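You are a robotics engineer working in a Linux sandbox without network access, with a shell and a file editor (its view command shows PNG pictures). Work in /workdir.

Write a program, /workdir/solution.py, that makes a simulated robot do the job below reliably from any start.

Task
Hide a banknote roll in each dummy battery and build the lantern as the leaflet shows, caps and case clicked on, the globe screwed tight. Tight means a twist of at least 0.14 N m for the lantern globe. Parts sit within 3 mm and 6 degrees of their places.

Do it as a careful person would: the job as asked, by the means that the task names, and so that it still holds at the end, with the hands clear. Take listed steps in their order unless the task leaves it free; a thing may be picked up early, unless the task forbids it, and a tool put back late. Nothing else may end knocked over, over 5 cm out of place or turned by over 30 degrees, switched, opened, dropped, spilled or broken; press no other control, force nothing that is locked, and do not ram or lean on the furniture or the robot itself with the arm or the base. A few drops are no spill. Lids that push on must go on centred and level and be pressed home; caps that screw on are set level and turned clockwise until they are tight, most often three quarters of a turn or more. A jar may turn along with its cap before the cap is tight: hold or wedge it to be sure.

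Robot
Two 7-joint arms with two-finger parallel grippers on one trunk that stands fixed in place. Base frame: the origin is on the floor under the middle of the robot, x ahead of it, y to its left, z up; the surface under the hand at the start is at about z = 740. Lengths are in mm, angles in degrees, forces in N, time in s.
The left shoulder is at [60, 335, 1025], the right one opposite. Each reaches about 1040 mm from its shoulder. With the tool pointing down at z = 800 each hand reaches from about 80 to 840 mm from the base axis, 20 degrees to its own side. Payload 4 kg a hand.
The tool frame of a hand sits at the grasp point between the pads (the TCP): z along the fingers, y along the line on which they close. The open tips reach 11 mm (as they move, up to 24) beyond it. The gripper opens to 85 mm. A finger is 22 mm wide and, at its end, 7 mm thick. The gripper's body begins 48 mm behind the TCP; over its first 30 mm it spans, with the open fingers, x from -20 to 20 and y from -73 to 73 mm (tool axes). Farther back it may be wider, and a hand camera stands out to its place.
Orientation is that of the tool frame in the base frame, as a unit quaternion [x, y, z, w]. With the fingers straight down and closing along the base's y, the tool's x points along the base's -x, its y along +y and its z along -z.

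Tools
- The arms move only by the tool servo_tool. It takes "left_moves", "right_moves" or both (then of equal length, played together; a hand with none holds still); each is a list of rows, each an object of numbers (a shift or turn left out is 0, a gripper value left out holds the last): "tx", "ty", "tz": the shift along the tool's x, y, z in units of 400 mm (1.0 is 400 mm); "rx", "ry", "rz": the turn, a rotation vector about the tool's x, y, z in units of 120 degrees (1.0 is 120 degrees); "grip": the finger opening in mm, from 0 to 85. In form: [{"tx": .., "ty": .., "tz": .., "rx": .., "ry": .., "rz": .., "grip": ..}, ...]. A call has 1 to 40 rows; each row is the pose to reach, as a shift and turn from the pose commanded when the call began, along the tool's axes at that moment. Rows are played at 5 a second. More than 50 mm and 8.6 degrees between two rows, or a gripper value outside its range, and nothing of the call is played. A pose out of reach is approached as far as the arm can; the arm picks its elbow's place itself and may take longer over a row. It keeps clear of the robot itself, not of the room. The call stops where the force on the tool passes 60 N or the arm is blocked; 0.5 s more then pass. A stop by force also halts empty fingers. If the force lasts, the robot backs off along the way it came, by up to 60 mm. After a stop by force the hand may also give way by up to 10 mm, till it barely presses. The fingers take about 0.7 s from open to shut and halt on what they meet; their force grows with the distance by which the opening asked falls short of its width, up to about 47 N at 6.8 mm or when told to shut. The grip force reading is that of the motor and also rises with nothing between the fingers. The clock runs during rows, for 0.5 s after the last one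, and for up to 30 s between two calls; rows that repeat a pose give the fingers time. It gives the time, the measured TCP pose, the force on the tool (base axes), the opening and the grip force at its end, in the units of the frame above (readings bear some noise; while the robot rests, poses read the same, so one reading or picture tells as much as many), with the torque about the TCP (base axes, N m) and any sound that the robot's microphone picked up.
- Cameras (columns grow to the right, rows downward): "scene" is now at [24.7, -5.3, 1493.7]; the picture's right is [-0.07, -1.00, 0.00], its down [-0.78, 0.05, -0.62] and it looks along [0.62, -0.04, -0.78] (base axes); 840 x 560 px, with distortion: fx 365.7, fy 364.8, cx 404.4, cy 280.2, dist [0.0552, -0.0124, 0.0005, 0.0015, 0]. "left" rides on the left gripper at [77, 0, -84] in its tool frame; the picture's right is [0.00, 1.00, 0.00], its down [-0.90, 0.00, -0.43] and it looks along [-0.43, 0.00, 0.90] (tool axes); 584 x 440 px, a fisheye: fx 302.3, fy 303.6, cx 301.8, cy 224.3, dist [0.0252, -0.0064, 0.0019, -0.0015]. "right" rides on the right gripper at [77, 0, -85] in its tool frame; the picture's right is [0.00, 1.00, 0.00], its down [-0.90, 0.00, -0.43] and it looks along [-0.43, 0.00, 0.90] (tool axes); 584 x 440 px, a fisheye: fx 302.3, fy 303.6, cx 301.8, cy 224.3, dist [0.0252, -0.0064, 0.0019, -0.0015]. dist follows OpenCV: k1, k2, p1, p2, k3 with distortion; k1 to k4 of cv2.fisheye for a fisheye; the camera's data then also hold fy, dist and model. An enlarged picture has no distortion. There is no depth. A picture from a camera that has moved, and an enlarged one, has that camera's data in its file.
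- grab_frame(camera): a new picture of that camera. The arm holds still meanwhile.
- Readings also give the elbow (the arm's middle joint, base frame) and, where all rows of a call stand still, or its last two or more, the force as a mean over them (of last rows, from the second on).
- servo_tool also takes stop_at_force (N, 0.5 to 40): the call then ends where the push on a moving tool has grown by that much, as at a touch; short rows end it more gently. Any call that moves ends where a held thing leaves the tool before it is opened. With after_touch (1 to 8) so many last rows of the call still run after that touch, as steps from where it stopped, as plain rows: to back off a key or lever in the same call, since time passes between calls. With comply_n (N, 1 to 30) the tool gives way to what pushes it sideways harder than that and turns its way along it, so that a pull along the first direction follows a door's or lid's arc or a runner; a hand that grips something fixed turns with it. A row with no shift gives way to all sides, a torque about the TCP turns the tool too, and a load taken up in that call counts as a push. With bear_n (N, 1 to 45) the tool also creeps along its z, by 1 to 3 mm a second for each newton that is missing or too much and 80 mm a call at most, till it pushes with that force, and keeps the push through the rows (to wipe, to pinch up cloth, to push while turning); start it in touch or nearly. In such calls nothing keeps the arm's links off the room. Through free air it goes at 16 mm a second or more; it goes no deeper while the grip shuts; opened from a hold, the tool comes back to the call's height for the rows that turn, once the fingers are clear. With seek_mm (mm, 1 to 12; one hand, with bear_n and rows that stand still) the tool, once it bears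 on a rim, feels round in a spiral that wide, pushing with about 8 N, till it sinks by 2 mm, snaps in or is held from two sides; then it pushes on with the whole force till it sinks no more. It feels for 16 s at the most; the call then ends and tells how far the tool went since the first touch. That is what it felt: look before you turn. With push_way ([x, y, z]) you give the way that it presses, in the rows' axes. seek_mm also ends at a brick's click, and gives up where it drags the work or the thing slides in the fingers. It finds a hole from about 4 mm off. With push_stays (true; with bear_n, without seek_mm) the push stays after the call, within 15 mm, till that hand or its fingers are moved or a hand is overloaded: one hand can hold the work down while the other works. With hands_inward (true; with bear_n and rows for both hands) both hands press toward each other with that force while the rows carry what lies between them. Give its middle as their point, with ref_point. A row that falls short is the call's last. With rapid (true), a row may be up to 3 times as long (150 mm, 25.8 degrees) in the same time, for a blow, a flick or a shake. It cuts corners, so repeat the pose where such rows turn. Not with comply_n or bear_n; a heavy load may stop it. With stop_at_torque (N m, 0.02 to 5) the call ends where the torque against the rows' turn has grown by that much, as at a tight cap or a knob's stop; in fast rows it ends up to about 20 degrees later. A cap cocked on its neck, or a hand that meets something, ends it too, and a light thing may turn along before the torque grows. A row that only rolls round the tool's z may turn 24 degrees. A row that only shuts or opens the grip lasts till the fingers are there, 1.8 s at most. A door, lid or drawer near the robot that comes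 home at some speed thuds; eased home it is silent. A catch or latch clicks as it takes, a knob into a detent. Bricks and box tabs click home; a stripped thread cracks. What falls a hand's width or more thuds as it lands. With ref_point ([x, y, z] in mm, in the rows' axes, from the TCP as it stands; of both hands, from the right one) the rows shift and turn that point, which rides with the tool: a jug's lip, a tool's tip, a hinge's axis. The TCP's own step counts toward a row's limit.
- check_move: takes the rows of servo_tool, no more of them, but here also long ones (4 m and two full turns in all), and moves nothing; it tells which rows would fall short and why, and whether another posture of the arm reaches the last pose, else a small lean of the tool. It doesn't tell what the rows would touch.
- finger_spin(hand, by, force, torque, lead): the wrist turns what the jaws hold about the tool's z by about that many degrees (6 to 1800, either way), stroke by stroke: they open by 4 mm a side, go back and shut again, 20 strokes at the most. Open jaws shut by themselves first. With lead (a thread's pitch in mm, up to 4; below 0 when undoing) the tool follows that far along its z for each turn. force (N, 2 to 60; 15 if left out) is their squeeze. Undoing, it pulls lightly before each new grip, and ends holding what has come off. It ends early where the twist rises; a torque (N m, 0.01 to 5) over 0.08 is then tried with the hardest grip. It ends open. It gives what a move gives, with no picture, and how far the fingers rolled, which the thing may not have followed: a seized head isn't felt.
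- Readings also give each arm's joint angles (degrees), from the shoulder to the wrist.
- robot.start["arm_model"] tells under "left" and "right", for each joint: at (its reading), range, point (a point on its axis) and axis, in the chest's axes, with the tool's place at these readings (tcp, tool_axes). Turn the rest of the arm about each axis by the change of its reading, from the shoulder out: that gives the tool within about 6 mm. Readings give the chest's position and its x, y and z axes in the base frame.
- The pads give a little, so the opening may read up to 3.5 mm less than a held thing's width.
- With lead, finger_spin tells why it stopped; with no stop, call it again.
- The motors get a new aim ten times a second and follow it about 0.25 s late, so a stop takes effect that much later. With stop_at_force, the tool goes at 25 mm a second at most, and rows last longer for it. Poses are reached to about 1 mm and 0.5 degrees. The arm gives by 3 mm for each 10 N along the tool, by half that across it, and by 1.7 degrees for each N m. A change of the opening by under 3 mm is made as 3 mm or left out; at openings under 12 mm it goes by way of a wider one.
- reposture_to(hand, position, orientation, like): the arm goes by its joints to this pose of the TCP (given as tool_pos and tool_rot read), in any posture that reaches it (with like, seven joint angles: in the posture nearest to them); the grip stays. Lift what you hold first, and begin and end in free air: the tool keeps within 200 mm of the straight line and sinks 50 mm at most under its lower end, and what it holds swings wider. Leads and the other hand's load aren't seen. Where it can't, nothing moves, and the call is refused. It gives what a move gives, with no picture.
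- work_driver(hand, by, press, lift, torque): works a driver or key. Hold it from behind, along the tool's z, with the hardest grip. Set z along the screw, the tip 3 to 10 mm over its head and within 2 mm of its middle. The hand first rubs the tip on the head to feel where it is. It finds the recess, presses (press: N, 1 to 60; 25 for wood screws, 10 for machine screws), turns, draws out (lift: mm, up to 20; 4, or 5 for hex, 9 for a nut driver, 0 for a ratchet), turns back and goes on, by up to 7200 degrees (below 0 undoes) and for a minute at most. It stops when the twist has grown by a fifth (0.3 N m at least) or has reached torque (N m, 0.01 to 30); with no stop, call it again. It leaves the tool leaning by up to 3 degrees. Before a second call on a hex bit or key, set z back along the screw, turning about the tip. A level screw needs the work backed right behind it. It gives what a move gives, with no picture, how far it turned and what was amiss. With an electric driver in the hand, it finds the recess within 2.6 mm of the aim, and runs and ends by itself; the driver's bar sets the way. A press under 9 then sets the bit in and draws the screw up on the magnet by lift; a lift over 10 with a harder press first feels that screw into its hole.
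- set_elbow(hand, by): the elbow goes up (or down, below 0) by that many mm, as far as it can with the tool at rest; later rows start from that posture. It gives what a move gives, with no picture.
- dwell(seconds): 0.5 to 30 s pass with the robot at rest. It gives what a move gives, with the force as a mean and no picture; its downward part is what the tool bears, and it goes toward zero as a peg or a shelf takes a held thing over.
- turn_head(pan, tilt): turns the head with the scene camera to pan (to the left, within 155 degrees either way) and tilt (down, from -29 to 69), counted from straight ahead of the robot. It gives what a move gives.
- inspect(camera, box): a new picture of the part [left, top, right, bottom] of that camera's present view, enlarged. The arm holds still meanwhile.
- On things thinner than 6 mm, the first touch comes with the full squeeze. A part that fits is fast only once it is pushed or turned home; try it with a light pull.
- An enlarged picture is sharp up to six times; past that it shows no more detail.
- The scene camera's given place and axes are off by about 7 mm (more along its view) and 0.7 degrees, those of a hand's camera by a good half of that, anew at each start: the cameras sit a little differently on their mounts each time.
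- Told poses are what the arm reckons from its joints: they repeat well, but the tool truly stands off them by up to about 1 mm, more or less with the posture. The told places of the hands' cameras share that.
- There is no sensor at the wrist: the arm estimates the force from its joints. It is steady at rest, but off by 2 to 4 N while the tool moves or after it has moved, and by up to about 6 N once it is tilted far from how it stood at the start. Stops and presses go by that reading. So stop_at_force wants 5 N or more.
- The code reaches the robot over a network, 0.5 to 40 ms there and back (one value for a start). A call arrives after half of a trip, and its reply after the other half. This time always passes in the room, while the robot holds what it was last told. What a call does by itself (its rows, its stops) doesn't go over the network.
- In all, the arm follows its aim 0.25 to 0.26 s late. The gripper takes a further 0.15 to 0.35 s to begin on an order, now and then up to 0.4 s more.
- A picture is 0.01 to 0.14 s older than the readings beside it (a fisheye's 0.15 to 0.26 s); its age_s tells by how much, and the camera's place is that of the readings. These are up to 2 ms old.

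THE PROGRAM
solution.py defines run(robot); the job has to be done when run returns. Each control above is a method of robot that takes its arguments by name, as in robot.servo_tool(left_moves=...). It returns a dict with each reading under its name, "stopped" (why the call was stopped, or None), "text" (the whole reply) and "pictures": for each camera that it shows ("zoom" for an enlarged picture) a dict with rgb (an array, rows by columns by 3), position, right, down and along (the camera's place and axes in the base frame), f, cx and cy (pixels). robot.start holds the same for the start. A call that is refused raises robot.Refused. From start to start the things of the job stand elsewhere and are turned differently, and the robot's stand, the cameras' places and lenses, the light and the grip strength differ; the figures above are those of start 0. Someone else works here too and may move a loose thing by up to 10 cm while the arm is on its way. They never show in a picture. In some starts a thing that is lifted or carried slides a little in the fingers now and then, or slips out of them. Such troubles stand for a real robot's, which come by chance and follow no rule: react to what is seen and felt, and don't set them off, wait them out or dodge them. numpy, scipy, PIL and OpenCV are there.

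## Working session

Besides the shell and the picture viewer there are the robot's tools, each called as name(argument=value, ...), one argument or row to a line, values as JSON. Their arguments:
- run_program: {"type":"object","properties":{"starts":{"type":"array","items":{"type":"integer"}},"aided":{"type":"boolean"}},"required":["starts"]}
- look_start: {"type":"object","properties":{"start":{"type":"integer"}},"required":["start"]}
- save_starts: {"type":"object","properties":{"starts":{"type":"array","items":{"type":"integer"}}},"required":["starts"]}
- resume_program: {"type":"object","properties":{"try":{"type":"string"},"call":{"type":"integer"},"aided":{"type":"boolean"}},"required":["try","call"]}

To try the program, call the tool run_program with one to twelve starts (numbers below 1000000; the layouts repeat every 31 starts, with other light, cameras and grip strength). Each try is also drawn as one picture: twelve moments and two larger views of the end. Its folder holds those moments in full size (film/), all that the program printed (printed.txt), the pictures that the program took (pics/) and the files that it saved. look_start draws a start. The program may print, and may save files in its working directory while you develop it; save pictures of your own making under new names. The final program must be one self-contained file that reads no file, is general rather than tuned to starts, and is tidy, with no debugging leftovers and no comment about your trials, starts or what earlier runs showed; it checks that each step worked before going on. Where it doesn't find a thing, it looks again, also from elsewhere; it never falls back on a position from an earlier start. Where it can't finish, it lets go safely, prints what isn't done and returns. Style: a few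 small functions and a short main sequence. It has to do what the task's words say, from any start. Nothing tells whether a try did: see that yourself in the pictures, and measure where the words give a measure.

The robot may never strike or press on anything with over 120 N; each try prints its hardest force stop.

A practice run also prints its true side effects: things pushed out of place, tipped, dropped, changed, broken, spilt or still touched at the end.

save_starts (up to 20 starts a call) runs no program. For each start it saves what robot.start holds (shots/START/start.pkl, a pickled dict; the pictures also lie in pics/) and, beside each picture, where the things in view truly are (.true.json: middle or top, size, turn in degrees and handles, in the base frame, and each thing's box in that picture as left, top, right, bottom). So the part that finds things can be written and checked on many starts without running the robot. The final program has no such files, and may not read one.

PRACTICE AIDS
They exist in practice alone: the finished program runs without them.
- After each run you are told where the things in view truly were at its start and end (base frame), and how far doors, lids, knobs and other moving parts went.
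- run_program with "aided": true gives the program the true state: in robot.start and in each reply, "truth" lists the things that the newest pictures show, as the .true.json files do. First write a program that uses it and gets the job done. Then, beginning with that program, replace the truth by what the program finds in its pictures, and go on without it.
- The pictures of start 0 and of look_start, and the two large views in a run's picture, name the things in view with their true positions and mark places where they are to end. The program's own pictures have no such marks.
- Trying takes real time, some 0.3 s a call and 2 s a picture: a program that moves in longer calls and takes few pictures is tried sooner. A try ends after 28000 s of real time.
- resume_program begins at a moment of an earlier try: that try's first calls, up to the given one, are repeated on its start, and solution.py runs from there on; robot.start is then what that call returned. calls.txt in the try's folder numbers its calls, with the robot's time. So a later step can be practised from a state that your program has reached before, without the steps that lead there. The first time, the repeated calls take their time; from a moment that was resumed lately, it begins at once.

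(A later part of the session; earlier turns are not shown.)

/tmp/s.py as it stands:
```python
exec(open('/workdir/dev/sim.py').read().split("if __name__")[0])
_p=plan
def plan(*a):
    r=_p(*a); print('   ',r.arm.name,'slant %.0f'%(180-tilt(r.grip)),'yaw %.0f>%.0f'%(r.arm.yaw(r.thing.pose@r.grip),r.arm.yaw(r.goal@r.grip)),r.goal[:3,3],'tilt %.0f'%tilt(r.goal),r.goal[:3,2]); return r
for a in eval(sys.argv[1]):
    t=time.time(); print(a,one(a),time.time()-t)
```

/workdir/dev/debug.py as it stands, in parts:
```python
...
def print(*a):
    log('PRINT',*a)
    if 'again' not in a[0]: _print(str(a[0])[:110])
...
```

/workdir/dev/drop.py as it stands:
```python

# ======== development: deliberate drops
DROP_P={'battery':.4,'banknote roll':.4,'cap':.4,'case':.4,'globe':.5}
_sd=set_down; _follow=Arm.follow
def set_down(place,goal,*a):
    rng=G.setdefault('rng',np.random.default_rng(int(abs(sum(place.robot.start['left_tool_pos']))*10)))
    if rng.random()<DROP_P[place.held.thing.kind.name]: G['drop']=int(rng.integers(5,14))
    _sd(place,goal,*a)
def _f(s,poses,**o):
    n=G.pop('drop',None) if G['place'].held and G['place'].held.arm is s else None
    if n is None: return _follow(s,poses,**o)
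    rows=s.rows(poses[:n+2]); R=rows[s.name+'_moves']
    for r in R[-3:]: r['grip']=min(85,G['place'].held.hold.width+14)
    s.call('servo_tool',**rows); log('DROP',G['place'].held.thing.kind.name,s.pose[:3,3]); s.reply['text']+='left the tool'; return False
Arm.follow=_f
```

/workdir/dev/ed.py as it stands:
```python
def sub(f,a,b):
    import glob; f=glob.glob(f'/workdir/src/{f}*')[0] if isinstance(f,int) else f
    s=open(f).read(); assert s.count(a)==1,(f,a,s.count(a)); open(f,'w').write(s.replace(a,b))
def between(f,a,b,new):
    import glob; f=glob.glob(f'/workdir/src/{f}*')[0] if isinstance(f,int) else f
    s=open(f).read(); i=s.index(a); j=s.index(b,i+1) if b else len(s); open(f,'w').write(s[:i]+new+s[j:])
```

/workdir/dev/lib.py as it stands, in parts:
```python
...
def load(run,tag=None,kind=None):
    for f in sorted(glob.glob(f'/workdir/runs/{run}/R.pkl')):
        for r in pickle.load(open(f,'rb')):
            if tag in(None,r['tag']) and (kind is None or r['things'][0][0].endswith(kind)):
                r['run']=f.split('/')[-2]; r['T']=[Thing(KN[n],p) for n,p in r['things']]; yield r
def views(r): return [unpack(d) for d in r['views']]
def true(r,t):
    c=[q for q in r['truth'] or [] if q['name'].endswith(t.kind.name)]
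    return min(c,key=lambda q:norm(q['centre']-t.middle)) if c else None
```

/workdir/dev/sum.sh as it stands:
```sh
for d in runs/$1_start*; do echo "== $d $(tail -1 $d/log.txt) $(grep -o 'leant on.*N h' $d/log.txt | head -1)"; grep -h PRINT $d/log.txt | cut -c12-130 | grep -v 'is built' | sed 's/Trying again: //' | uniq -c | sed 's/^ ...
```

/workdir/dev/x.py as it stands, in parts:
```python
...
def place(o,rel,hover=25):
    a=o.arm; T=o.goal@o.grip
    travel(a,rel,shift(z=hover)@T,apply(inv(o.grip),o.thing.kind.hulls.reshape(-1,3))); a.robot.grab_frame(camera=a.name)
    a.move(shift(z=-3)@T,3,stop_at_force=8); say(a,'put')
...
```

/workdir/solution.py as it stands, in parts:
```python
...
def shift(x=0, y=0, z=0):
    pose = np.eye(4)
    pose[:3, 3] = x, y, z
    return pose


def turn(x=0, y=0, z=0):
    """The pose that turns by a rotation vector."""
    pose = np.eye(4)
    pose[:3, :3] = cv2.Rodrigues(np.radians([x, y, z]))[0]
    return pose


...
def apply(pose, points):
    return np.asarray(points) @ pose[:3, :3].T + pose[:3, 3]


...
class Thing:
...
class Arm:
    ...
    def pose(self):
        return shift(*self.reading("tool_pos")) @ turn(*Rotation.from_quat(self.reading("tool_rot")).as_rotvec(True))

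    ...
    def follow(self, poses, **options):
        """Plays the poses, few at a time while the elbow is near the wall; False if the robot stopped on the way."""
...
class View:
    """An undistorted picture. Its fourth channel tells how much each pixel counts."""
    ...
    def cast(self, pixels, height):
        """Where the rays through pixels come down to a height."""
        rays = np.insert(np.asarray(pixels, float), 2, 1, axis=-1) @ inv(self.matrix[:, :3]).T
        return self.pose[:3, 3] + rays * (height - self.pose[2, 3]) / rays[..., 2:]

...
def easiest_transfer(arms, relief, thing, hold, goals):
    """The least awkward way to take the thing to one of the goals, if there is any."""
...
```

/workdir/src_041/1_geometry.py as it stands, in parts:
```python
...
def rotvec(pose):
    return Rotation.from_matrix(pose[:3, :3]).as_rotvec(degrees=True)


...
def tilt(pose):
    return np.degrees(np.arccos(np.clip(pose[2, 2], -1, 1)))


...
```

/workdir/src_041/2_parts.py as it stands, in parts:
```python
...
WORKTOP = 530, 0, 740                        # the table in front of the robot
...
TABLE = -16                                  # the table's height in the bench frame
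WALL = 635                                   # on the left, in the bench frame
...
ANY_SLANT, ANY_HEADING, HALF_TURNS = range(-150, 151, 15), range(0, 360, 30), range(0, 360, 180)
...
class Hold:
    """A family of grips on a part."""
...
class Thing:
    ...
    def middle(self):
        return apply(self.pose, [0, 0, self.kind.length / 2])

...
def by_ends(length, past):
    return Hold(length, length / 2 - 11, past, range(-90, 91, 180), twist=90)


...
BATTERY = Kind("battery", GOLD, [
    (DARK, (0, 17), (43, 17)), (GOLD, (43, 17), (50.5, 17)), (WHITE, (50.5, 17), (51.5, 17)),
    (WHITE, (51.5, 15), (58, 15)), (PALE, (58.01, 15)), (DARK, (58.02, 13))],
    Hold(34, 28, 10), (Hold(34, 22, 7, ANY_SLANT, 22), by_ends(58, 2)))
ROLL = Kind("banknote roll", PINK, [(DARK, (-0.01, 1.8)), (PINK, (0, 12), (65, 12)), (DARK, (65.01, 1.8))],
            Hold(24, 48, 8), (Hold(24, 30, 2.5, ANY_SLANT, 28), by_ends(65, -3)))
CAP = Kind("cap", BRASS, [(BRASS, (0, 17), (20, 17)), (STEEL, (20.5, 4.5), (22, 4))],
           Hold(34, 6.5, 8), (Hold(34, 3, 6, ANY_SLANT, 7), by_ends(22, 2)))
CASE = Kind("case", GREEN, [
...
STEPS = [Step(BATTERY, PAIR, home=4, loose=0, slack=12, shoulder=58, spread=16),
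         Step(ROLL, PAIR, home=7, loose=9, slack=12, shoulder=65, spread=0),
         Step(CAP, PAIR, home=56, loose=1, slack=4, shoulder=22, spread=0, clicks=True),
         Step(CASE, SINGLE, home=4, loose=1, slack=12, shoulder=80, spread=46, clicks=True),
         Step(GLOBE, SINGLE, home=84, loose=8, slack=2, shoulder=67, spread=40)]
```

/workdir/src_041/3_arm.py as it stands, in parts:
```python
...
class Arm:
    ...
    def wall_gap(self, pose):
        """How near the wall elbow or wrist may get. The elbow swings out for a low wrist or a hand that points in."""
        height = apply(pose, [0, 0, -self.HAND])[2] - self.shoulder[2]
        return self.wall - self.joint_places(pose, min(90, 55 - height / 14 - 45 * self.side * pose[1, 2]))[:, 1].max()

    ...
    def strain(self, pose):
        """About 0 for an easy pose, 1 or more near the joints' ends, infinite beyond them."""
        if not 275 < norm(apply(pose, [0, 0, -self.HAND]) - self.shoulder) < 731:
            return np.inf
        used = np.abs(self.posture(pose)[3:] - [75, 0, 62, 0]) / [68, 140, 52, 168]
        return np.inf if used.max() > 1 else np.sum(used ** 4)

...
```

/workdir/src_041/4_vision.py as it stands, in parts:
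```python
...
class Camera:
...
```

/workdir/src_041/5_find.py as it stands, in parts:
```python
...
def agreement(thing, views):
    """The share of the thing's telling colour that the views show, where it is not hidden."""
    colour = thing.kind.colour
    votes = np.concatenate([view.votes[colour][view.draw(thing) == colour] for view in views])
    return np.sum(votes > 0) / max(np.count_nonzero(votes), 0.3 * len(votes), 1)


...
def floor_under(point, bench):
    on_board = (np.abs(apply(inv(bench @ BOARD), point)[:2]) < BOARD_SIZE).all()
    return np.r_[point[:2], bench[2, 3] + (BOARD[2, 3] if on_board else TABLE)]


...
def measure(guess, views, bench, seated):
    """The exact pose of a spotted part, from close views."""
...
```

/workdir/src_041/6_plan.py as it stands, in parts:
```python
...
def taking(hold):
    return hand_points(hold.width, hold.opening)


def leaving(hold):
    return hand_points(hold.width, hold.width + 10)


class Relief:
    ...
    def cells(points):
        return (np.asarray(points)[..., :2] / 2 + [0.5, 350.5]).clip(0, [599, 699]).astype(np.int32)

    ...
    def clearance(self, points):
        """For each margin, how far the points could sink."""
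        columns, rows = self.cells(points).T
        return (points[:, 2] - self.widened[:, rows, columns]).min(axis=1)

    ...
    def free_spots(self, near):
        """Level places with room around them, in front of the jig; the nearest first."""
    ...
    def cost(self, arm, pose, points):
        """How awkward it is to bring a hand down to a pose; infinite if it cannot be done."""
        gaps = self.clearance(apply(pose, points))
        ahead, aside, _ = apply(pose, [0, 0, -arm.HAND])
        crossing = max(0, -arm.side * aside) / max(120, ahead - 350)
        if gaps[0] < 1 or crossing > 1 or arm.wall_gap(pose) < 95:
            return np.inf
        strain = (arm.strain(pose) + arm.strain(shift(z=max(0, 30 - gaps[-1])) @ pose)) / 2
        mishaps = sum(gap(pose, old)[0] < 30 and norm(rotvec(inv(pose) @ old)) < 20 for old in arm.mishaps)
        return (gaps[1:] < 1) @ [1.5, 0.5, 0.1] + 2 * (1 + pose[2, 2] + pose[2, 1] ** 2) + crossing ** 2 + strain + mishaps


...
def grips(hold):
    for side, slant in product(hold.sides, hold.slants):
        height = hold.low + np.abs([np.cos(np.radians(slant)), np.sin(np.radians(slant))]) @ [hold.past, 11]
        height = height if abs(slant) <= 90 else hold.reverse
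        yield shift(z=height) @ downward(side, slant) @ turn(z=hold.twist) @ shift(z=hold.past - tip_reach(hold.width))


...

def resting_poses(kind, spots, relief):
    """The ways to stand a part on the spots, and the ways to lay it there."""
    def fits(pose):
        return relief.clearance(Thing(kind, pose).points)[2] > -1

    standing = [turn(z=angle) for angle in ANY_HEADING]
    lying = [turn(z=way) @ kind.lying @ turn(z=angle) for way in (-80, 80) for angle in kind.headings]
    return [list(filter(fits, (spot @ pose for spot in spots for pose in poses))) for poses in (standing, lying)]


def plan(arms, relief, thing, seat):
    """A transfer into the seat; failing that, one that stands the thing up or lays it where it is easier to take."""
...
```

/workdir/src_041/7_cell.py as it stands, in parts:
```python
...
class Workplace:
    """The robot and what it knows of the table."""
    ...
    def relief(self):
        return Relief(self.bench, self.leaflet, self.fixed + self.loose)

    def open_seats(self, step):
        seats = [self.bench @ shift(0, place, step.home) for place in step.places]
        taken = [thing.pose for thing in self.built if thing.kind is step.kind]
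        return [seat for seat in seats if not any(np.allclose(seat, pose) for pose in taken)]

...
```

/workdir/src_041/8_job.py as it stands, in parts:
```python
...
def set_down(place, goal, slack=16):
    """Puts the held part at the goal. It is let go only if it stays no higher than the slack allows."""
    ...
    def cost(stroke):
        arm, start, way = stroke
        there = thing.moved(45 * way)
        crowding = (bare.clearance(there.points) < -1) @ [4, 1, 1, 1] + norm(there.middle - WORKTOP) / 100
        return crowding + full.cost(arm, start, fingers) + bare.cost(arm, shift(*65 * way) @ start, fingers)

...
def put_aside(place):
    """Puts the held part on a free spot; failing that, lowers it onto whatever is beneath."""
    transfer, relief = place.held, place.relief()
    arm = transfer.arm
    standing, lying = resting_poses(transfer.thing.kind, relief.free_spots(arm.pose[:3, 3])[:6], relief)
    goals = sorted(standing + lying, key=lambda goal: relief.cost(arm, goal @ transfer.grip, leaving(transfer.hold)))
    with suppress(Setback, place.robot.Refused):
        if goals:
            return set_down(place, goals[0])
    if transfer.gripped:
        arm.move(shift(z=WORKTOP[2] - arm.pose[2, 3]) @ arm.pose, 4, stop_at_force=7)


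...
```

```bash
cd /workdir; cat src/*.py > /tmp/s.py; awk 'length>120{print FILENAME":"FNR": "$0}' src/*.py; wc -l /tmp/s.py; python3 - <<'E'
import ast,re,collections
s=open('/tmp/s.py').read(); c=collections.Counter(re.findall(r'\w+',s)); t=ast.parse(s)
for n in ast.walk(t):
    for name in ([n.name] if isinstance(n,(ast.FunctionDef,ast.ClassDef,ast.alias)) else [n.id] if isinstance(n,ast.Name) else [n.arg] if isinstance(n,ast.arg) else []):
        if c[name]==1 and name not in dir(__builtins__): print('unused',name)
E
```

```text
src/3_arm.py:62:         return np.r_[first, np.degrees(np.arccos(upper @ fore)), last] * [-self.side, 1, self.side, 1, self.side, 1, self.side]
src/3_arm.py:132:         self.follow([self.pose, *circle, self.pose], bear_n=min(force, 45), push_way=(-self.pose[2, :3]).tolist(), **options)
src/4_vision.py:115:         rays = apply(inv(self.carrier @ self.mount), point) + radius * np.array(list(product((-1, 0, 1), (-1, 0, 1), [0])))
src/5_find.py:193:         points = [View(view.image, view.lens, inv(jig) @ view.pose @ error).cast(rim, 0) for view, rim in zip(views, rims)]
src/6_plan.py:66:         poses = [shift(z=np.max(needs - 15 * (np.abs(rows - row) - 1).clip(0))) @ pose for row, pose in enumerate(poses)]
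src/6_plan.py:90:         return (gaps[1:] < 1) @ [1.5, 0.5, 0.1] + 2 * (1 + pose[2, 2] + pose[2, 1] ** 2) + crossing ** 2 + strain + mishaps
src/6_plan.py:144:         return easiest_transfer(arms, relief, Thing(kind, pose), kind.fitting, [seat @ turn(z=a) for a in kind.headings])
src/7_cell.py:152:                 place.loose = [other for other in place.loose if norm(other.middle - thing.middle) > step.kind.radius + 8]
1223 /tmp/s.py
unused run
```

```bash
cd /workdir && python3 - <<'E'
exec(open('dev/ed.py').read())
sub(3,"        return np.r_[first, np.degrees(np.arccos(upper @ fore)), last] * [-self.side, 1, self.side, 1, self.side, 1, self.side]","        mirror = [-self.side, 1, self.side, 1, self.side, 1, self.side]\n        return np.r_[first, np.degrees(np.arccos(upper @ fore)), last] * mirror")
sub(3,"        self.follow([self.pose, *circle, self.pose], bear_n=min(force, 45), push_way=(-self.pose[2, :3]).tolist(), **options)","        down = (-self.pose[2, :3]).tolist()\n        self.follow([self.pose, *circle, self.pose], bear_n=min(force, 45), push_way=down, **options)")
sub(4,"        rays = apply(inv(self.carrier @ self.mount), point) + radius * np.array(list(product((-1, 0, 1), (-1, 0, 1), [0])))","        square = np.array(list(product((-1, 0, 1), (-1, 0, 1), [0])))\n        rays = apply(inv(self.carrier @ self.mount), point) + radius * square")
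sub(5,"        points = [View(view.image, view.lens, inv(jig) @ view.pose @ error).cast(rim, 0) for view, rim in zip(views, rims)]","        points = [View(view.image, view.lens, inv(jig) @ view.pose @ error).cast(rim, 0)\n                  for view, rim in zip(views, rims)]")
sub(6,"        poses = [shift(z=np.max(needs - 15 * (np.abs(rows - row) - 1).clip(0))) @ pose for row, pose in enumerate(poses)]","        rises = [np.max(needs - 15 * (np.abs(rows - row) - 1).clip(0)) for row in rows]\n        poses = [shift(z=rise) @ pose for rise, pose in zip(rises, poses)]")
sub(6,"        return (gaps[1:] < 1) @ [1.5, 0.5, 0.1] + 2 * (1 + pose[2, 2] + pose[2, 1] ** 2) + crossing ** 2 + strain + mishaps","        crowding, lean = (gaps[1:] < 1) @ [1.5, 0.5, 0.1], 2 * (1 + pose[2, 2] + pose[2, 1] ** 2)\n        return crowding + lean + crossing ** 2 + strain + mishaps")
sub(6,"        return easiest_transfer(arms, relief, Thing(kind, pose), kind.fitting, [seat @ turn(z=a) for a in kind.headings])","        seats = [seat @ turn(z=angle) for angle in kind.headings]\n        return easiest_transfer(arms, relief, Thing(kind, pose), kind.fitting, seats)")
sub(7,"                place.loose = [other for other in place.loose if norm(other.middle - thing.middle) > step.kind.radius + 8]","                place.loose = [other for other in place.loose\n                               if norm(other.middle - thing.middle) > step.kind.radius + 8]")
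sub('dev/drop.py',"DROP_P={'battery':.4,'banknote roll':.4,'cap':.4,'case':.4,'globe':.5}","DROP_P={'battery':.25,'banknote roll':.15,'cap':.4,'case':.45,'globe':.45}")
sub('dev/drop.py',"int(rng.integers(5,14))","int(rng.integers(3,7) if rng.random()<.7 else rng.integers(7,22))")
E
cat src/*.py dev/debug.py dev/drop.py > solution.py; python3 -c "exec(open('solution.py').read())"
```

```text
(no output)
```

run_program(
  starts=[64,69,70,73,75,77,78,96],
  aided=true,
)

```text
start 64: the program ran to its end; ended at 866 s after 517 calls; force stops 0; side effects: none; picture: runs/042_start64/film.png
truly, at the start (base frame, mm): dummy battery middle [709.0, 34.0, 777.0], turned 158.0 degrees; pink banknote roll middle [590.0, -292.0, 780.0], turned -154.0 degrees; dummy battery middle [708.0, -72.0, 777.0], turned -60.0 degrees; pink banknote roll middle [686.0, -17.0, 780.0], turned -111.0 degrees; battery cap middle [533.0, 187.0, 757.0], turned -3.0 degrees; battery cap middle [499.0, -103.0, 759.0], turned 89.0 degrees; lantern case middle [555.0, -225.0, 771.0], turned 4.0 degrees; lantern globe middle [487.0, -39.0, 776.0], turned 8.0 degrees; lantern foot middle [608.0, -100.0, 765.0], turned -90.0 degrees; red parts board middle [598.0, -100.0, 748.0], turned -90.0 degrees
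truly, at the end (base frame, mm): dummy battery middle [608.0, -120.0, 789.0], turned -162.0 degrees; pink banknote roll middle [608.0, -121.0, 795.0], turned -162.0 degrees; pink banknote roll middle [606.0, -81.0, 795.0], turned -114.0 degrees; battery cap middle [607.0, -81.0, 823.0], turned 135.0 degrees; battery cap middle [608.0, -120.0, 823.0], turned 70.0 degrees; lantern case middle [608.0, -100.0, 818.0], turned 90.0 degrees; lantern globe middle [608.0, -100.0, 884.0], turned -89.0 degrees
The lantern is built.

start 69: the program ran to its end; ended at 2141 s after 1331 calls; force stops 0; side effects: none; picture: runs/042_start69/film.png
truly, at the start (base frame, mm): dummy battery middle [608.0, 75.0, 777.0], turned -94.0 degrees; pink banknote roll middle [660.0, 40.0, 780.0], turned 31.0 degrees; dummy battery middle [718.0, 150.0, 777.0], turned -90.0 degrees; pink banknote roll middle [756.0, 70.0, 780.0], turned 163.0 degrees; battery cap middle [721.0, 244.0, 755.0], turned -19.0 degrees; battery cap middle [581.0, 243.0, 755.0], turned -94.0 degrees; lantern case middle [727.0, -257.0, 771.0], turned -65.0 degrees; lantern globe middle [532.0, -127.0, 775.0], turned 91.0 degrees; lantern foot middle [658.0, -50.0, 765.0], turned -90.0 degrees; red parts board middle [648.0, -50.0, 748.0], turned -90.0 degrees
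truly, at the end (base frame, mm): dummy battery middle [659.0, -31.0, 789.0], turned -103.0 degrees; pink banknote roll middle [659.0, -31.0, 795.0], turned -148.0 degrees; dummy battery middle [659.0, -70.0, 789.0], turned -109.0 degrees; pink banknote roll middle [660.0, -70.0, 795.0], turned 161.0 degrees; battery cap middle [647.0, -289.0, 765.0], turned 162.0 degrees; battery cap middle [581.0, 243.0, 755.0], turned -94.0 degrees; lantern case middle [727.0, -257.0, 771.0], turned -65.0 degrees; lantern globe middle [532.0, -127.0, 775.0], turned 90.0 degrees; lantern foot middle [659.0, -50.0, 765.0], turned -90.0 degrees; red parts board middle [648.0, -50.0, 748.0], turned -90.0 degrees; lantern leaflet middle [910.0, -30.0, 873.0], turned -87.0 degrees
Stopped: too many attempts failed. Not fitted: cap, case, globe.

start 70: the program ran to its end; ended at 977 s after 594 calls; force stops 0; side effects: none; picture: runs/042_start70/film.png
truly, at the start (base frame, mm): dummy battery middle [667.0, -122.0, 777.0], turned 88.0 degrees; pink banknote roll middle [587.0, -87.0, 780.0], turned 43.0 degrees; dummy battery middle [578.0, 89.0, 777.0], turned -84.0 degrees; pink banknote roll middle [704.0, 14.0, 780.0], turned 160.0 degrees; battery cap middle [487.0, 240.0, 759.0], turned -128.0 degrees; battery cap middle [603.0, 258.0, 759.0], turned -76.0 degrees; lantern case middle [655.0, -194.0, 771.0], turned -170.0 degrees; lantern globe middle [496.0, -224.0, 776.0], turned 43.0 degrees; lantern foot middle [608.0, 0.0, 765.0], turned -90.0 degrees; red parts board middle [598.0, 0.0, 748.0], turned -90.0 degrees
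truly, at the end (base frame, mm): dummy battery middle [608.0, -19.0, 789.0], turned 106.0 degrees; pink banknote roll middle [608.0, -18.0, 795.0], turned 38.0 degrees; dummy battery middle [608.0, 20.0, 789.0], turned -86.0 degrees; pink banknote roll middle [608.0, 20.0, 795.0], turned 163.0 degrees; battery cap middle [608.0, -19.0, 823.0], turned -136.0 degrees; battery cap middle [608.0, 20.0, 823.0], turned -80.0 degrees; lantern case middle [608.0, 0.0, 818.0], turned -90.0 degrees; lantern globe middle [608.0, 0.0, 884.0], turned 92.0 degrees
The lantern is built.

start 73: the program ran to its end; ended at 1498 s after 1079 calls; force stops 0; side effects: lantern globe is still touched; picture: runs/042_start73/film.png
truly, at the start (base frame, mm): dummy battery middle [686.0, 37.0, 777.0], turned -13.0 degrees; pink banknote roll middle [556.0, 217.0, 780.0], turned -1.0 degrees; dummy battery middle [683.0, -22.0, 777.0], turned 75.0 degrees; pink banknote roll middle [690.0, 203.0, 780.0], turned 142.0 degrees; battery cap middle [484.0, 27.0, 759.0], turned -79.0 degrees; battery cap middle [477.0, 292.0, 755.0], turned 25.0 degrees; lantern case middle [656.0, -188.0, 771.0], turned 85.0 degrees; lantern globe middle [507.0, -97.0, 776.0], turned -4.0 degrees; lantern foot middle [608.0, 0.0, 765.0], turned -90.0 degrees; red parts board middle [598.0, 0.0, 748.0], turned -90.0 degrees
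truly, at the end (base frame, mm): dummy battery middle [608.0, 19.0, 789.0], turned -20.0 degrees; pink banknote roll middle [608.0, -20.0, 795.0], turned -5.0 degrees; pink banknote roll middle [609.0, 19.0, 795.0], turned 138.0 degrees; battery cap middle [608.0, 19.0, 823.0], turned -130.0 degrees; battery cap middle [608.0, -20.0, 823.0], turned 162.0 degrees; lantern case middle [609.0, 0.0, 818.0], turned -90.0 degrees; lantern globe middle [181.0, -318.0, 761.0], turned -99.0 degrees
Stopped: the globe is nowhere to be seen. Not fitted: globe.

start 75: the program ran to its end; ended at 1355 s after 810 calls; force stops 0; side effects: none; picture: runs/042_start75/film.png
truly, at the start (base frame, mm): dummy battery middle [678.0, -141.0, 777.0], turned -139.0 degrees; pink banknote roll middle [715.0, 98.0, 780.0], turned -91.0 degrees; dummy battery middle [588.0, 165.0, 777.0], turned -146.0 degrees; pink banknote roll middle [718.0, 1.0, 780.0], turned -113.0 degrees; battery cap middle [477.0, 233.0, 759.0], turned -33.0 degrees; battery cap middle [593.0, 248.0, 759.0], turned -99.0 degrees; lantern case middle [587.0, -193.0, 771.0], turned -121.0 degrees; lantern globe middle [514.0, 62.0, 776.0], turned 11.0 degrees; lantern foot middle [608.0, 0.0, 765.0], turned -90.0 degrees; red parts board middle [598.0, 0.0, 748.0], turned -90.0 degrees
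truly, at the end (base frame, mm): dummy battery middle [608.0, -19.0, 789.0], turned -56.0 degrees; pink banknote roll middle [607.0, 19.0, 795.0], turned -82.0 degrees; dummy battery middle [608.0, 20.0, 789.0], turned -146.0 degrees; pink banknote roll middle [607.0, -19.0, 795.0], turned 124.0 degrees; battery cap middle [608.0, -19.0, 823.0], turned -47.0 degrees; battery cap middle [608.0, 20.0, 823.0], turned -112.0 degrees; lantern case middle [608.0, 0.0, 818.0], turned -90.0 degrees; lantern globe middle [608.0, 0.0, 884.0], turned -89.0 degrees
The lantern is built.

start 77: the program ran to its end; ended at 1279 s after 831 calls; force stops 0; side effects: none; picture: runs/042_start77/film.png
truly, at the start (base frame, mm): dummy battery middle [632.0, -198.0, 777.0], turned -3.0 degrees; pink banknote roll middle [758.0, -129.0, 780.0], turned 13.0 degrees; dummy battery middle [603.0, 40.0, 777.0], turned 84.0 degrees; pink banknote roll middle [672.0, 94.0, 780.0], turned -63.0 degrees; battery cap middle [529.0, 33.0, 759.0], turned 28.0 degrees; battery cap middle [614.0, 154.0, 759.0], turned 60.0 degrees; lantern case middle [744.0, -223.0, 771.0], turned 33.0 degrees; lantern globe middle [659.0, -354.0, 776.0], turned -66.0 degrees; lantern foot middle [658.0, -100.0, 765.0], turned -90.0 degrees; red parts board middle [648.0, -100.0, 748.0], turned -90.0 degrees
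truly, at the end (base frame, mm): dummy battery middle [658.0, -120.0, 789.0], turned -12.0 degrees; pink banknote roll middle [657.0, -120.0, 795.0], turned 3.0 degrees; dummy battery middle [658.0, -81.0, 789.0], turned 74.0 degrees; pink banknote roll middle [658.0, -82.0, 795.0], turned -63.0 degrees; battery cap middle [658.0, -81.0, 823.0], turned 12.0 degrees; battery cap middle [658.0, -120.0, 823.0], turned -60.0 degrees; lantern case middle [658.0, -100.0, 818.0], turned 90.0 degrees; lantern globe middle [658.0, -100.0, 884.0], turned 91.0 degrees
The lantern is built.

start 78: the program ran to its end; ended at 487 s after 313 calls; force stops 0; side effects: none; picture: runs/042_start78/film.png
truly, at the start (base frame, mm): dummy battery middle [668.0, 125.0, 777.0], turned -90.0 degrees; pink banknote roll middle [681.0, 66.0, 780.0], turned 91.0 degrees; dummy battery middle [692.0, -25.0, 777.0], turned 49.0 degrees; pink banknote roll middle [622.0, 187.0, 780.0], turned 28.0 degrees; battery cap middle [480.0, 106.0, 759.0], turned -57.0 degrees; battery cap middle [486.0, -12.0, 759.0], turned 50.0 degrees; lantern case middle [631.0, -146.0, 771.0], turned -34.0 degrees; lantern globe middle [456.0, -163.0, 772.0], turned -130.0 degrees; lantern foot middle [608.0, 0.0, 765.0], turned -90.0 degrees; red parts board middle [598.0, 0.0, 748.0], turned -90.0 degrees
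truly, at the end (base frame, mm): dummy battery middle [608.0, 19.0, 789.0], turned -85.0 degrees; pink banknote roll middle [681.0, 66.0, 780.0], turned 91.0 degrees; dummy battery middle [743.0, 39.0, 761.0], turned -93.0 degrees; pink banknote roll middle [622.0, 187.0, 780.0], turned 28.0 degrees; battery cap middle [480.0, 106.0, 759.0], turned -57.0 degrees; battery cap middle [486.0, -12.0, 759.0], turned 50.0 degrees; lantern case middle [631.0, -146.0, 771.0], turned -34.0 degrees; lantern globe middle [456.0, -163.0, 772.0], turned -130.0 degrees; lantern leaflet middle [863.0, -8.0, 873.0], turned -94.0 degrees; lantern foot middle [608.0, 0.0, 765.0], turned -90.0 degrees; red parts board middle [598.0, 0.0, 748.0], turned -90.0 degrees
Stopped: no hand can grip the battery. Not fitted: battery, banknote roll, cap, case, globe.

start 96: the program ran to its end; ended at 1216 s after 808 calls; force stops 0; side effects: none; picture: runs/042_start96/film.png
truly, at the start (base frame, mm): dummy battery middle [695.0, -13.0, 777.0], turned -54.0 degrees; pink banknote roll middle [689.0, -109.0, 780.0], turned -79.0 degrees; dummy battery middle [711.0, 80.0, 777.0], turned 80.0 degrees; pink banknote roll middle [558.0, 101.0, 780.0], turned -55.0 degrees; battery cap middle [672.0, 134.0, 759.0], turned 14.0 degrees; battery cap middle [702.0, 194.0, 755.0], turned -109.0 degrees; lantern case middle [625.0, -231.0, 771.0], turned -18.0 degrees; lantern globe middle [543.0, -348.0, 776.0], turned -58.0 degrees; lantern foot middle [608.0, -100.0, 765.0], turned -90.0 degrees; red parts board middle [598.0, -100.0, 748.0], turned -90.0 degrees; lantern leaflet middle [867.0, -87.0, 873.0], turned -86.0 degrees
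truly, at the end (base frame, mm): dummy battery middle [608.0, -81.0, 789.0], turned -62.0 degrees; dummy battery middle [607.0, -119.0, 789.0], turned 15.0 degrees; pink banknote roll middle [608.0, -82.0, 795.0], turned -68.0 degrees; battery cap middle [608.0, -81.0, 823.0], turned 4.0 degrees; battery cap middle [607.0, -119.0, 823.0], turned -124.0 degrees; lantern case middle [608.0, -100.0, 819.0], turned -92.0 degrees; lantern globe middle [608.0, -100.0, 885.0], turned 86.0 degrees
The lantern is built.
```

```bash
cd /workdir && sh dev/sum.sh $(ls runs | tail -1 | cut -c1-3) | paste - - | cut -c9-420
```

```text
042_start64  866 cpu 99.22 	
042_start69 2141 cpu 581.69 	6 a part has slipped out of the fingers. 1 a hand cannot get to its goal. 8 a part has slipped out of the fingers. 1 a hand cannot get to its goal. 1 no hand can grip the cap. 1 Stopped: too many attempts failed. Not fitted: cap, case, globe. 
042_start70  977 cpu 113.18 	2 a part has slipped out of the fingers. 
042_start73 1498 cpu 216.73 	4 a part has slipped out of the fingers. 4 the globe is nowhere to be seen. 1 Stopped: the globe is nowhere to be seen. Not fitted: globe. 
042_start75 1355 cpu 201.85 	6 a part has slipped out of the fingers. 
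042_start77 1279 cpu 156.85 	3 a part has slipped out of the fingers. 1 the cap has moved. 3 a part has slipped out of the fingers. 
042_start78  487 cpu 125.74 	1 a part has slipped out of the fingers. 4 no hand can grip the battery. 1 Stopped: no hand can grip the battery. Not fitted: battery, banknote roll, cap, case, globe. 
042_start96 1216 cpu 149.20 	6 a part has slipped out of the fingers. 1 a hand cannot get to its goal. 1 a part has slipped out of the fingers. 
```

```bash
cd /workdir; awk '/measure cap/{f=1} f' runs/042_start69/log.txt | grep -v "spot\|PRINT.*slipped\|set_elbow" | cut -c1-112 | sed 's/  */ /g; s/servo_tool stopped in//; s/; the comm.*//' | head -44; echo; awk '/DROP/{f=1} f' runs/042_start78/log.txt | grep -v "spot\|PRINT" | head -5 | cut -c1-130; echo; tail -9 runs/042_start96/log.txt | cut -c1-130
```

```text
 790 measure cap [721. 244.1 755.3] tilt 17 ERR [ 0. -0.9 0.3]/16 y-19 h13 agree 0.95
 790 plan left fit slant 10 yaw 253>120 [658.1 -30.4 813. ] tilt 0
 807 DROP cap [713.8 219.4 808.1]
 844 measure cap [708.6 158.2 759. ] tilt 180 ERR [-0.4 0.2 0. ]/180 y26 h166 agree 0.99
 844 plan left turn slant 135 yaw 76>80 [576.2 99.2 765. ] tilt 90
 892 lower [-0.5 -0.2 -0.5] [-1.1, -0.8, 2.2] 33.60
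 924 measure cap [577.8 111.4 765. ] tilt 90 ERR [-0.2 0.4 0. ]/90 y-10 h80 agree 0.97
 924 plan left turn slant 90 yaw 80>80 [556.2 99.2 765. ] tilt 90
 952 DROP cap [558.3 112.9 802.2]
 983 measure cap [557.3 150.3 759. ] tilt 180 ERR [-0.7 0.3 0. ]/180 y27 h134 agree 0.97
 983 plan right turn slant 135 yaw 284>80 [556.2 99.2 765. ] tilt 90
1029 #706 check_move right hand would fall short: row 9, 10, 11, 12, 13, 14, 15, 16, 17, 18, 19, 20 (row 9: 
1029 #707 check_move right hand would fall short: row 17, 18, 19, 20, 21, 22, 23, 24, 25, 26 (row 17: joint 
1029 #708 check_move right hand would fall short: row 10, 11, 12, 13, 14, 15, 16, 17, 18, 19, 20, 21, 22, 23
1029 #709 check_move right hand would fall short: row 15, 16, 17, 18, 19, 20, 21, 22, 23, 24, 25 (row 15: jo
1029 #710 check_move right hand would fall short: row 18, 19, 20, 21, 22, 23, 24, 25, 26, 27, 28, 29, 30 (ro
1029 #711 check_move right hand would fall short: row 22, 23, 24, 25, 26, 27, 28, 29, 30, 31, 32, 33, 34, 35
1029 #712 check_move right hand would fall short: row 10, 11, 12, 13, 14, 15, 16, 17, 18, 19, 20, 21, 22, 23
1029 PRINT Trying again: a hand cannot get to its goal.
1029 #713 check_move right hand would fall short: row 10, 11, 12, 13, 14, 15, 16, 17, 18, 19, 20, 21 (row 10
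1029 #714 check_move right hand would fall short: row 18, 19, 20, 21, 22, 23, 24, 25, 26, 27 (row 18: joint 
1029 #715 check_move right hand would fall short: row 10, 11, 12, 13, 14, 15, 16, 17, 18, 19, 20, 21, 22, 23
1029 #716 check_move right hand would fall short: row 17, 18, 19, 20, 21, 22, 23, 24, 25, 26 (row 17: joint 
1029 #717 check_move right hand would fall short: row 18, 19, 20, 21, 22, 23, 24, 25, 26, 27, 28, 29, 30 (ro
1029 #718 check_move right hand would fall short: row 22, 23, 24, 25, 26, 27, 28, 29, 30, 31, 32, 33, 34, 35
1029 #719 check_move right hand would fall short: row 11, 12, 13, 14, 15, 16, 17, 18, 19, 20, 21, 22, 23, 24
1033 DROP cap [565.5 141.6 769.8]
1066 measure cap [559. 150.7 759. ] tilt 180 ERR [-1. -0.3 0. ]/180 y26 h132 agree 0.98
1066 plan left turn slant 135 yaw 42>100 [556.1 -39.1 765. ] tilt 90
1109 lower [ 0.5 -0.2 -0.5] [1.2, -0.7, 3.4] 33.60
1140 measure cap [561.6 -51. 765. ] tilt 90 ERR [ 0.6 -0. 0. ]/90 y11 h-79 agree 0.92
1140 plan right turn slant 90 yaw 281>280 [556.1 0.9 765. ] tilt 90
1165 DROP cap [562.7 -53.5 848.7]
1195 measure cap [568.2 -75.2 759. ] tilt 180 ERR [ 0.2 -0.2 0. ]/180 y81 h114 agree 0.95
1195 plan right turn slant 150 yaw 264>260 [556.2 59.2 765. ] tilt 90
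1232 lower [-0. -0.4 -1.8] [-1.5, -2.7, -1.4] 34.00
1263 measure cap [558.8 69.6 765. ] tilt 90 ERR [-0.2 -0.4 0. ]/90 y-10 h80 agree 0.96
1263 plan left turn slant 90 yaw 80>80 [556.2 79.2 765. ] tilt 90
1295 lower [-0.4 -0.7 0.4] [0.1, -0.6, 1.2] 33.60
1328 measure cap [557.5 88.7 765. ] tilt 90 ERR [-0.5 -0.3 0. ]/90 y-10 h80 agree 0.97
1328 plan left turn slant 90 yaw 80>80 [556.2 99.2 765. ] tilt 90
1358 DROP cap [558.5 113.1 796.3]
1391 measure cap [567.2 143.9 759. ] tilt 180 ERR [-0.8 -0.1 0. ]/180 y74 h161 agree 0.98
1391 plan left turn slant 135 yaw 41>100 [556.1 -39.1 765. ] tilt 90

 138 DROP battery [638.8 -22.8 864. ]
 172  measure battery [743.  -18.1 757. ] tilt 90 ERR [ 4.  -0.1 -5. ]/105 y106 h2 agree 0.90
 172  plan none
 195  nudged [array([ 429.3,  301. , 1119.4]), array([737.7,   1. , 775.5])]
 235  measure battery [746.4  36.7 757. ] tilt 90 ERR [ 3.4  1.7 -5. ]/104 y-99 h2 agree 0.91

1062  measure globe [568.2 -58.3 768.2] tilt 1 ERR [ -40.8   40.7 -123.8]/0 y-90 h-2 agree 0.36
1081 spot #770 1 of 1 []
1106  measure globe [607.7 -99.2 892.6] tilt 3 ERR [-0.3  0.8  0.6]/0 y-92 h-1 agree 0.97
1119   came down [ 0.3 -0.4 -0.6] aim 906.65
1119    #797 finger_spin  fingers rolled: 720.0 strokes: 5
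1169    #798 finger_spin  fingers rolled: 152.0 strokes: 3 stopped: the twist at the wrist rose to the torque asked for
1208   came down [0.2 0.5 0.3] aim 929.40
1216 PRINT The lantern is built.
1216 cpu 149.20
```

```bash
cd /workdir
cat > dev/rp.py <<'E'
exec(open('/workdir/dev/lib.py').read())
Camera.__init__=lambda *a:None
class Fake: start={}
def world(r):
    t=r['T'][0]; p=Workplace(Fake); p.bench,p.leaflet=r['bench'],r['leaflet']
    for a in p.arms: a.wall=p.bench[1,3]+WALL
    sp=[s for s in load(r['run'],'spot') if s['line']<r['line']][-1]
    p.loose=[o for o in sp['T'] if not(o.kind is t.kind and norm(o.middle-r['place'])<15)]
    for st in STEPS:
        if st.kind is t.kind: break
        p.built+=[Thing(st.kind,s) for s in p.open_seats(st)]
    return p,t,shift(z=st.loose)@p.open_seats(st)[0]
def chain(p,t,seat):
    out=[]; t0=time.time()
    for i in range(5):
        x=plan(p.arms,p.relief(),t,seat)
        if not x: out.append('NONE'); break
        if x.hold is t.kind.fitting: out.append('fit'); break
        out.append('%s s%.0f>t%.0f h%.0f'%(x.arm.name[0],180-tilt(x.grip),tilt(x.goal),np.degrees(np.arctan2(x.goal[1,2],x.goal[0,2])))); t=Thing(t.kind,x.goal)
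    return ', '.join(out)+' %.0fs'%(time.time()-t0)
if __name__=='__main__':
    for r in list(load(sys.argv[1],'measure',sys.argv[2]))[int(sys.argv[3]):int(sys.argv[4])]:
        p,t,seat=world(r); print(t.middle.round(),round(tilt(t.pose)),chain(p,t,seat))
E
python3 - <<'E'
__name__='x'
exec(open('/workdir/dev/rp.py').read())
r=list(load('042_start78','measure','battery'))[2]; p,t,seat=world(r); R=p.relief(); print(t.middle,p.leaflet[:3,3])
for h in BATTERY.turning:
    O=[]
    for g in grips(h):
        P=t.pose@g; c=R.clearance(apply(P,taking(h)))[0]
        O.append((round(float(c),1),P[:3,2].round(2).tolist(),[round(float(a.strain(P)),1) for a in p.arms],[round(float(R.cost(a,P,taking(h))),1) for a in p.arms]))
    for o in sorted(O,reverse=True)[:4]: print(o)
E
```

```text
[746.44  36.68 757.  ] [771.51  -1.24 740.  ]
(-3.9, [0.26, 0.01, -0.97], [0.4, 0.6], [inf, inf])
(-3.9, [0.26, 0.01, -0.97], [0.0, 0.1], [inf, inf])
(-4.4, [0.25, 0.26, -0.93], [0.6, 0.6], [inf, inf])
(-4.4, [0.25, 0.26, -0.93], [0.2, 0.0], [inf, inf])
(-57.6, [0.01, -0.26, -0.97], [0.5, inf], [inf, inf])
(-57.6, [0.01, -0.26, -0.97], [0.3, inf], [inf, inf])
(-59.0, [0.0, 0.0, -1.0], [inf, inf], [inf, inf])
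(-59.0, [-0.0, -0.0, -1.0], [inf, inf], [inf, inf])
```

```bash
cd /workdir && python3 - <<'E'
exec(open('dev/ed.py').read())
between(6,'def resting_poses(','','''def resting_poses(kind, rest, spots, relief):
    """The ways in which a part has room on the spots, standing or lying as rest says."""
    poses = (spot @ turn(z=angle) @ rest for spot in spots for angle in ANY_HEADING)
    return [pose for pose in poses if relief.clearance(Thing(kind, pose).points)[2] > -1]


def plan(arms, relief, thing, seat):
    """A transfer into the seat; failing that, one that stands the thing up or lays it where it is easier to take."""
    def into_seat(pose):
        seats = [seat @ turn(z=angle) for angle in kind.headings]
        return easiest_transfer(arms, relief, Thing(kind, pose), kind.fitting, seats)

    def onto(goals, pose):
        ends = [pose, pose @ kind.upside_down] if kind is ROLL else [pose]
        transfers = (easiest_transfer(arms, relief, Thing(kind, end), hold, goals)
                     for hold, end in product(kind.turning, ends))
        return next(filter(None, transfers), None)

    def lay(beds):
        return onto([bed @ turn(z=angle) for bed in beds for angle in kind.headings], thing.pose)

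    kind = thing.kind
    if transfer := into_seat(thing.pose):
        return transfer
    spots = list(islice(filter(into_seat, relief.free_spots(np.average([thing.middle, WORKTOP], 0, [1, 3]))), 6))
    standing, lying = (resting_poses(kind, rest, spots, relief) for rest in (np.eye(4), kind.lying))
    stand_up = partial(onto, standing)
    return stand_up(thing.pose) or lay(filter(stand_up, lying[:24])) or lay(lying)
''')
sub(8,'''    arm = transfer.arm
    standing, lying = resting_poses(transfer.thing.kind, relief.free_spots(arm.pose[:3, 3])[:6], relief)
    goals = sorted(standing + lying, key=lambda goal: relief.cost(arm, goal @ transfer.grip, leaving(transfer.hold)))
''','''    arm, kind = transfer.arm, transfer.thing.kind
    spots = relief.free_spots(arm.pose[:3, 3])[:6]
    goals = [goal for rest in (np.eye(4), kind.lying) for goal in resting_poses(kind, rest, spots, relief)]
    goals.append(transfer.thing.pose)
    goal = min(goals, key=lambda goal: relief.cost(arm, goal @ transfer.grip, leaving(transfer.hold))
               + norm(rotvec(inv(arm.pose) @ goal @ transfer.grip)) / 100)
''')
sub(8,"        if goals:\n            return set_down(place, goals[0])","        return set_down(place, goal)")
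sub(8,"Puts the held part on a free spot; failing that, lowers it onto whatever is beneath.","Puts the held part back or on a free spot; failing that, lowers it onto whatever is beneath.")
sub(2,"(Hold(34, 22, 7, ANY_SLANT, 22), by_ends(58, 2))","(Hold(34, 22, 7, ANY_SLANT, 22), Hold(34, 2, 7, ANY_SLANT, 44), by_ends(58, 2))")
sub(2,"(Hold(24, 30, 2.5, ANY_SLANT, 28), by_ends(65, -3))","(Hold(24, 30, 2.5, ANY_SLANT, 28), Hold(24, 1, 2.5, ANY_SLANT, 12), by_ends(65, -3))")
E
python3 dev/rp.py 042_start78 battery 1 3; python3 dev/rp.py 042_start69 cap 1 8
```

```text
[743. -18. 757.] 90 NONE 25s
[746.  37. 757.] 90 NONE 30s
[709. 158. 759.] 180 l s135>t90 h30, l s60>t0 h0, fit 54s
[578. 111. 765.] 90 l s90>t90 h90, l s60>t0 h0, fit 56s
[557. 150. 759.] 180 l s135>t90 h-150, fit 56s
[559. 151. 759.] 180 l s135>t90 h-150, fit 63s
[562. -51. 765.] 90 r s90>t90 h-150, r s60>t0 h0, fit 70s
[568. -75. 759.] 180 l s135>t90 h0, r s60>t0 h0, fit 65s
[559.  70. 765.] 90 l s90>t90 h90, l s60>t0 h0, fit 67s
```

```bash
cd /workdir && python3 - <<'E'
__name__='x'
exec(open('/workdir/dev/rp.py').read())
r=list(load('042_start78','measure','battery'))[1]; p,t,seat=world(r); R=p.relief(); print(t.middle,p.leaflet[:3,3],t.pose[:3,2])
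for h in BATTERY.turning[:2]:
    O=[]
    for g in grips(h):
        P=t.pose@g; pts=apply(P,taking(h)); c,w=R.cells(pts).T; d=pts[:,2]-R.widened[0,w,c]; i=d.argmin()
        O.append((round(float(d[i]),1),taking(h)[i].round().tolist(),pts[i].round().tolist(),P[:3,2].round(2).tolist()))
    for o in sorted(O,reverse=True)[:3]: print(o)
V=views(r); g=Thing(BATTERY,r['guess'])
_s=settle
def settle(t,*a): print('free',t.middle,tilt(t.pose),agreement(t,V)); return _s(t,*a)
measure(g,V,r['bench'],[]); print(true(r,t))
E
```

```text
[742.98 -18.14 757.  ] [771.51  -1.24 740.  ] [1.   0.03 0.  ]
(-0.6, [11.0, 17.0, 23.0], [727.0, -2.0, 747.0], [0.26, 0.01, -0.97])
(-0.6, [-11.0, 17.0, 23.0], [728.0, -36.0, 747.0], [0.26, 0.01, -0.97])
(-2.6, [11.0, 17.0, 23.0], [729.0, -2.0, 745.0], [0.5, 0.02, -0.87])
(2.0, [-2.0, 17.0, 23.0], [729.0, -2.0, 750.0], [0.0, 0.0, -1.0])
(-6.7, [-2.0, -34.0, 23.0], [730.0, -50.0, 741.0], [-0.01, 0.26, -0.97])
(-9.6, [38.0, 60.0, -48.0], [687.0, 55.0, 803.0], [0.01, -0.26, -0.97])
free [741.92 -18.58 758.03] 94.85821475849583 0.9417527993109388
{'name': 'dummy battery', 'centre': [739.0, -18.0, 762.0], 'size': [34.0, 34.0, 58.0], 'yaw': 106.0, 'tilt': 105, 'foot_top_z': [731.0, 793.0]}
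```

```bash
cd /workdir && python3 - <<'E'
exec(open('dev/ed.py').read())
sub(2,"Hold(34, 2, 7, ANY_SLANT, 44)","Hold(34, 13, 2.5, ANY_SLANT, 30)")
sub(2,"(Hold(34, 3, 6, ANY_SLANT, 7), by_ends","(Hold(34, 3, 6, ANY_SLANT, 7), Hold(34, 3, 2.5, ANY_SLANT, 7), by_ends")
sub(6,"    stand_up = partial(onto, standing)\n    return stand_up(thing.pose) or lay(filter(stand_up, lying[:24])) or lay(lying)","    handy = (bed for bed in lying[:24] if onto(standing[:12], bed))      # from these it can be stood up\n    return onto(standing, thing.pose) or lay(handy) or lay(lying)")
E
python3 dev/rp.py 042_start78 battery 1 3
cat > dev/rr.py <<'E'
__name__='__x__'
exec(open('/workdir/dev/rp.py').read())
cv2.setNumThreads(1)
def one(i):
    g=np.random.default_rng(i); st=STEPS[i%5]; K=st.kind; p=Workplace(Fake)
    p.bench=shift(g.choice([608,658]),g.choice([-100,-50,0,50]),756); fx=g.uniform(152,182); p.leaflet=p.bench@shift(fx,g.uniform(-80,80),TABLE)
    for a in p.arms: a.wall=p.bench[1,3]+WALL
    for s in STEPS[:i%5]: p.built+=[Thing(s.kind,q) for q in p.open_seats(s)]
    R=p.relief()
    while 1:
        x,y,h=g.uniform(-300,170) if g.random()<.6 else g.uniform(100,170),g.uniform(-350,350),g.uniform(0,360)
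        ud=K is CAP and g.random()<.6
        t=Thing(K,shift(*floor_under(apply(p.bench,[x,y,0]),p.bench))@turn(z=h)@(K.upside_down if ud else K.lying))
        if R.clearance(t.points)[0]>-1: break
    c=chain(p,t,shift(z=st.loose)@p.open_seats(st)[0])
    if 'fit' not in c: print(i,K.name,p.bench[:2,3],'%.0f %.0f h%.0f'%(x,y,h),'ud'*ud,'leaflet %.0f'%fx,c,flush=True)
for i in range(int(sys.argv[1]),int(sys.argv[2])): one(i)
E
time ( (timeout 540 python3 dev/rr.py 0 60 & timeout 540 python3 dev/rr.py 60 120; wait) )
```

```text
[743. -18. 757.] 90 r s105>t90 h-60, r s60>t0 h0, fit 32s
[746.  37. 757.] 90 r s105>t90 h0, r s60>t0 h0, fit 24s
Still running in the background as job /tmp/bash_jobs.1000/d75ca70b9bd1 (pid 10085).
```

```bash
sleep 30; cat /tmp/bash_jobs.1000/d75ca70b9bd1/stdout /tmp/bash_jobs.1000/d75ca70b9bd1/stderr
```

```text
[743. -18. 757.] 90 r s105>t90 h-60, r s60>t0 h0, fit 32s
[746.  37. 757.] 90 r s105>t90 h0, r s60>t0 h0, fit 24s

real	9m0.010s
user	17m44.785s
sys	0m0.166s
```

```bash
cd /workdir && python3 - <<'E' 2>&1 | cut -c1-130 | grep -v '^$' | head -16
__name__='x'
exec(open('/workdir/dev/rp.py').read())
import cProfile,pstats
r=list(load('042_start69','measure','cap'))[1]; p,t,seat=world(r)
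pr=cProfile.Profile(); pr.enable(); print(chain(p,t,seat)); pr.disable(); pstats.Stats(pr).strip_dirs().sort_stats('tottime').print_stats(8)
E
```

```text
l s135>t90 h30, l s60>t0 h0, fit 59s
         21338014 function calls (21338005 primitive calls) in 58.659 seconds
   Ordered by: internal time
   List reduced from 220 to 8 due to restriction <8>
   ncalls  tottime  percall  cumtime  percall filename:lineno(function)
   100465   10.858    0.000   26.989    0.000 6_plan.py:52(clearance)
   290334    8.855    0.000    8.855    0.000 {method 'reduce' of 'numpy.ufunc' objects}
   496952    5.430    0.000    5.746    0.000 1_geometry.py:55(apply)
   100677    4.402    0.000    7.579    0.000 6_plan.py:44(cells)
   167983    3.007    0.000    3.007    0.000 _methods.py:98(_clip)
    28242    2.507    0.000   15.234    0.001 3_arm.py:54(posture)
    85034    1.610    0.000    2.206    0.000 _index_tricks_impl.py:344(__getitem__)
   142142    1.492    0.000    1.492    0.000 {Rodrigues}
```

```bash
cd /workdir && python3 - <<'E'
exec(open('dev/ed.py').read())
between(6,"        gaps = self.clearance(apply(pose, points))\n        ahead","        strain = (",'''        ahead, aside, _ = apply(pose, [0, 0, -arm.HAND])
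        crossing = max(0, -arm.side * aside) / max(120, ahead - 350)
        if pose[2, 2] > 0.2 or crossing > 1:
            return np.inf
        gaps = self.clearance(apply(pose, points))
        if gaps[0] < 1 or arm.wall_gap(pose) < 95:
            return np.inf
''')
sub('dev/rr.py',"    if 'fit' not in c:","    print('.',end='',flush=True)\n    if 'fit' not in c:")
E
(timeout 1700 python3 dev/rr.py 120 240 > /tmp/a.txt & timeout 1700 python3 dev/rr.py 240 360 > /tmp/b.txt; wait); cat /tmp/a.txt /tmp/b.txt
```

```text
Still running in the background as job /tmp/bash_jobs.1000/e3b214e7aaaa (pid 10153).
```

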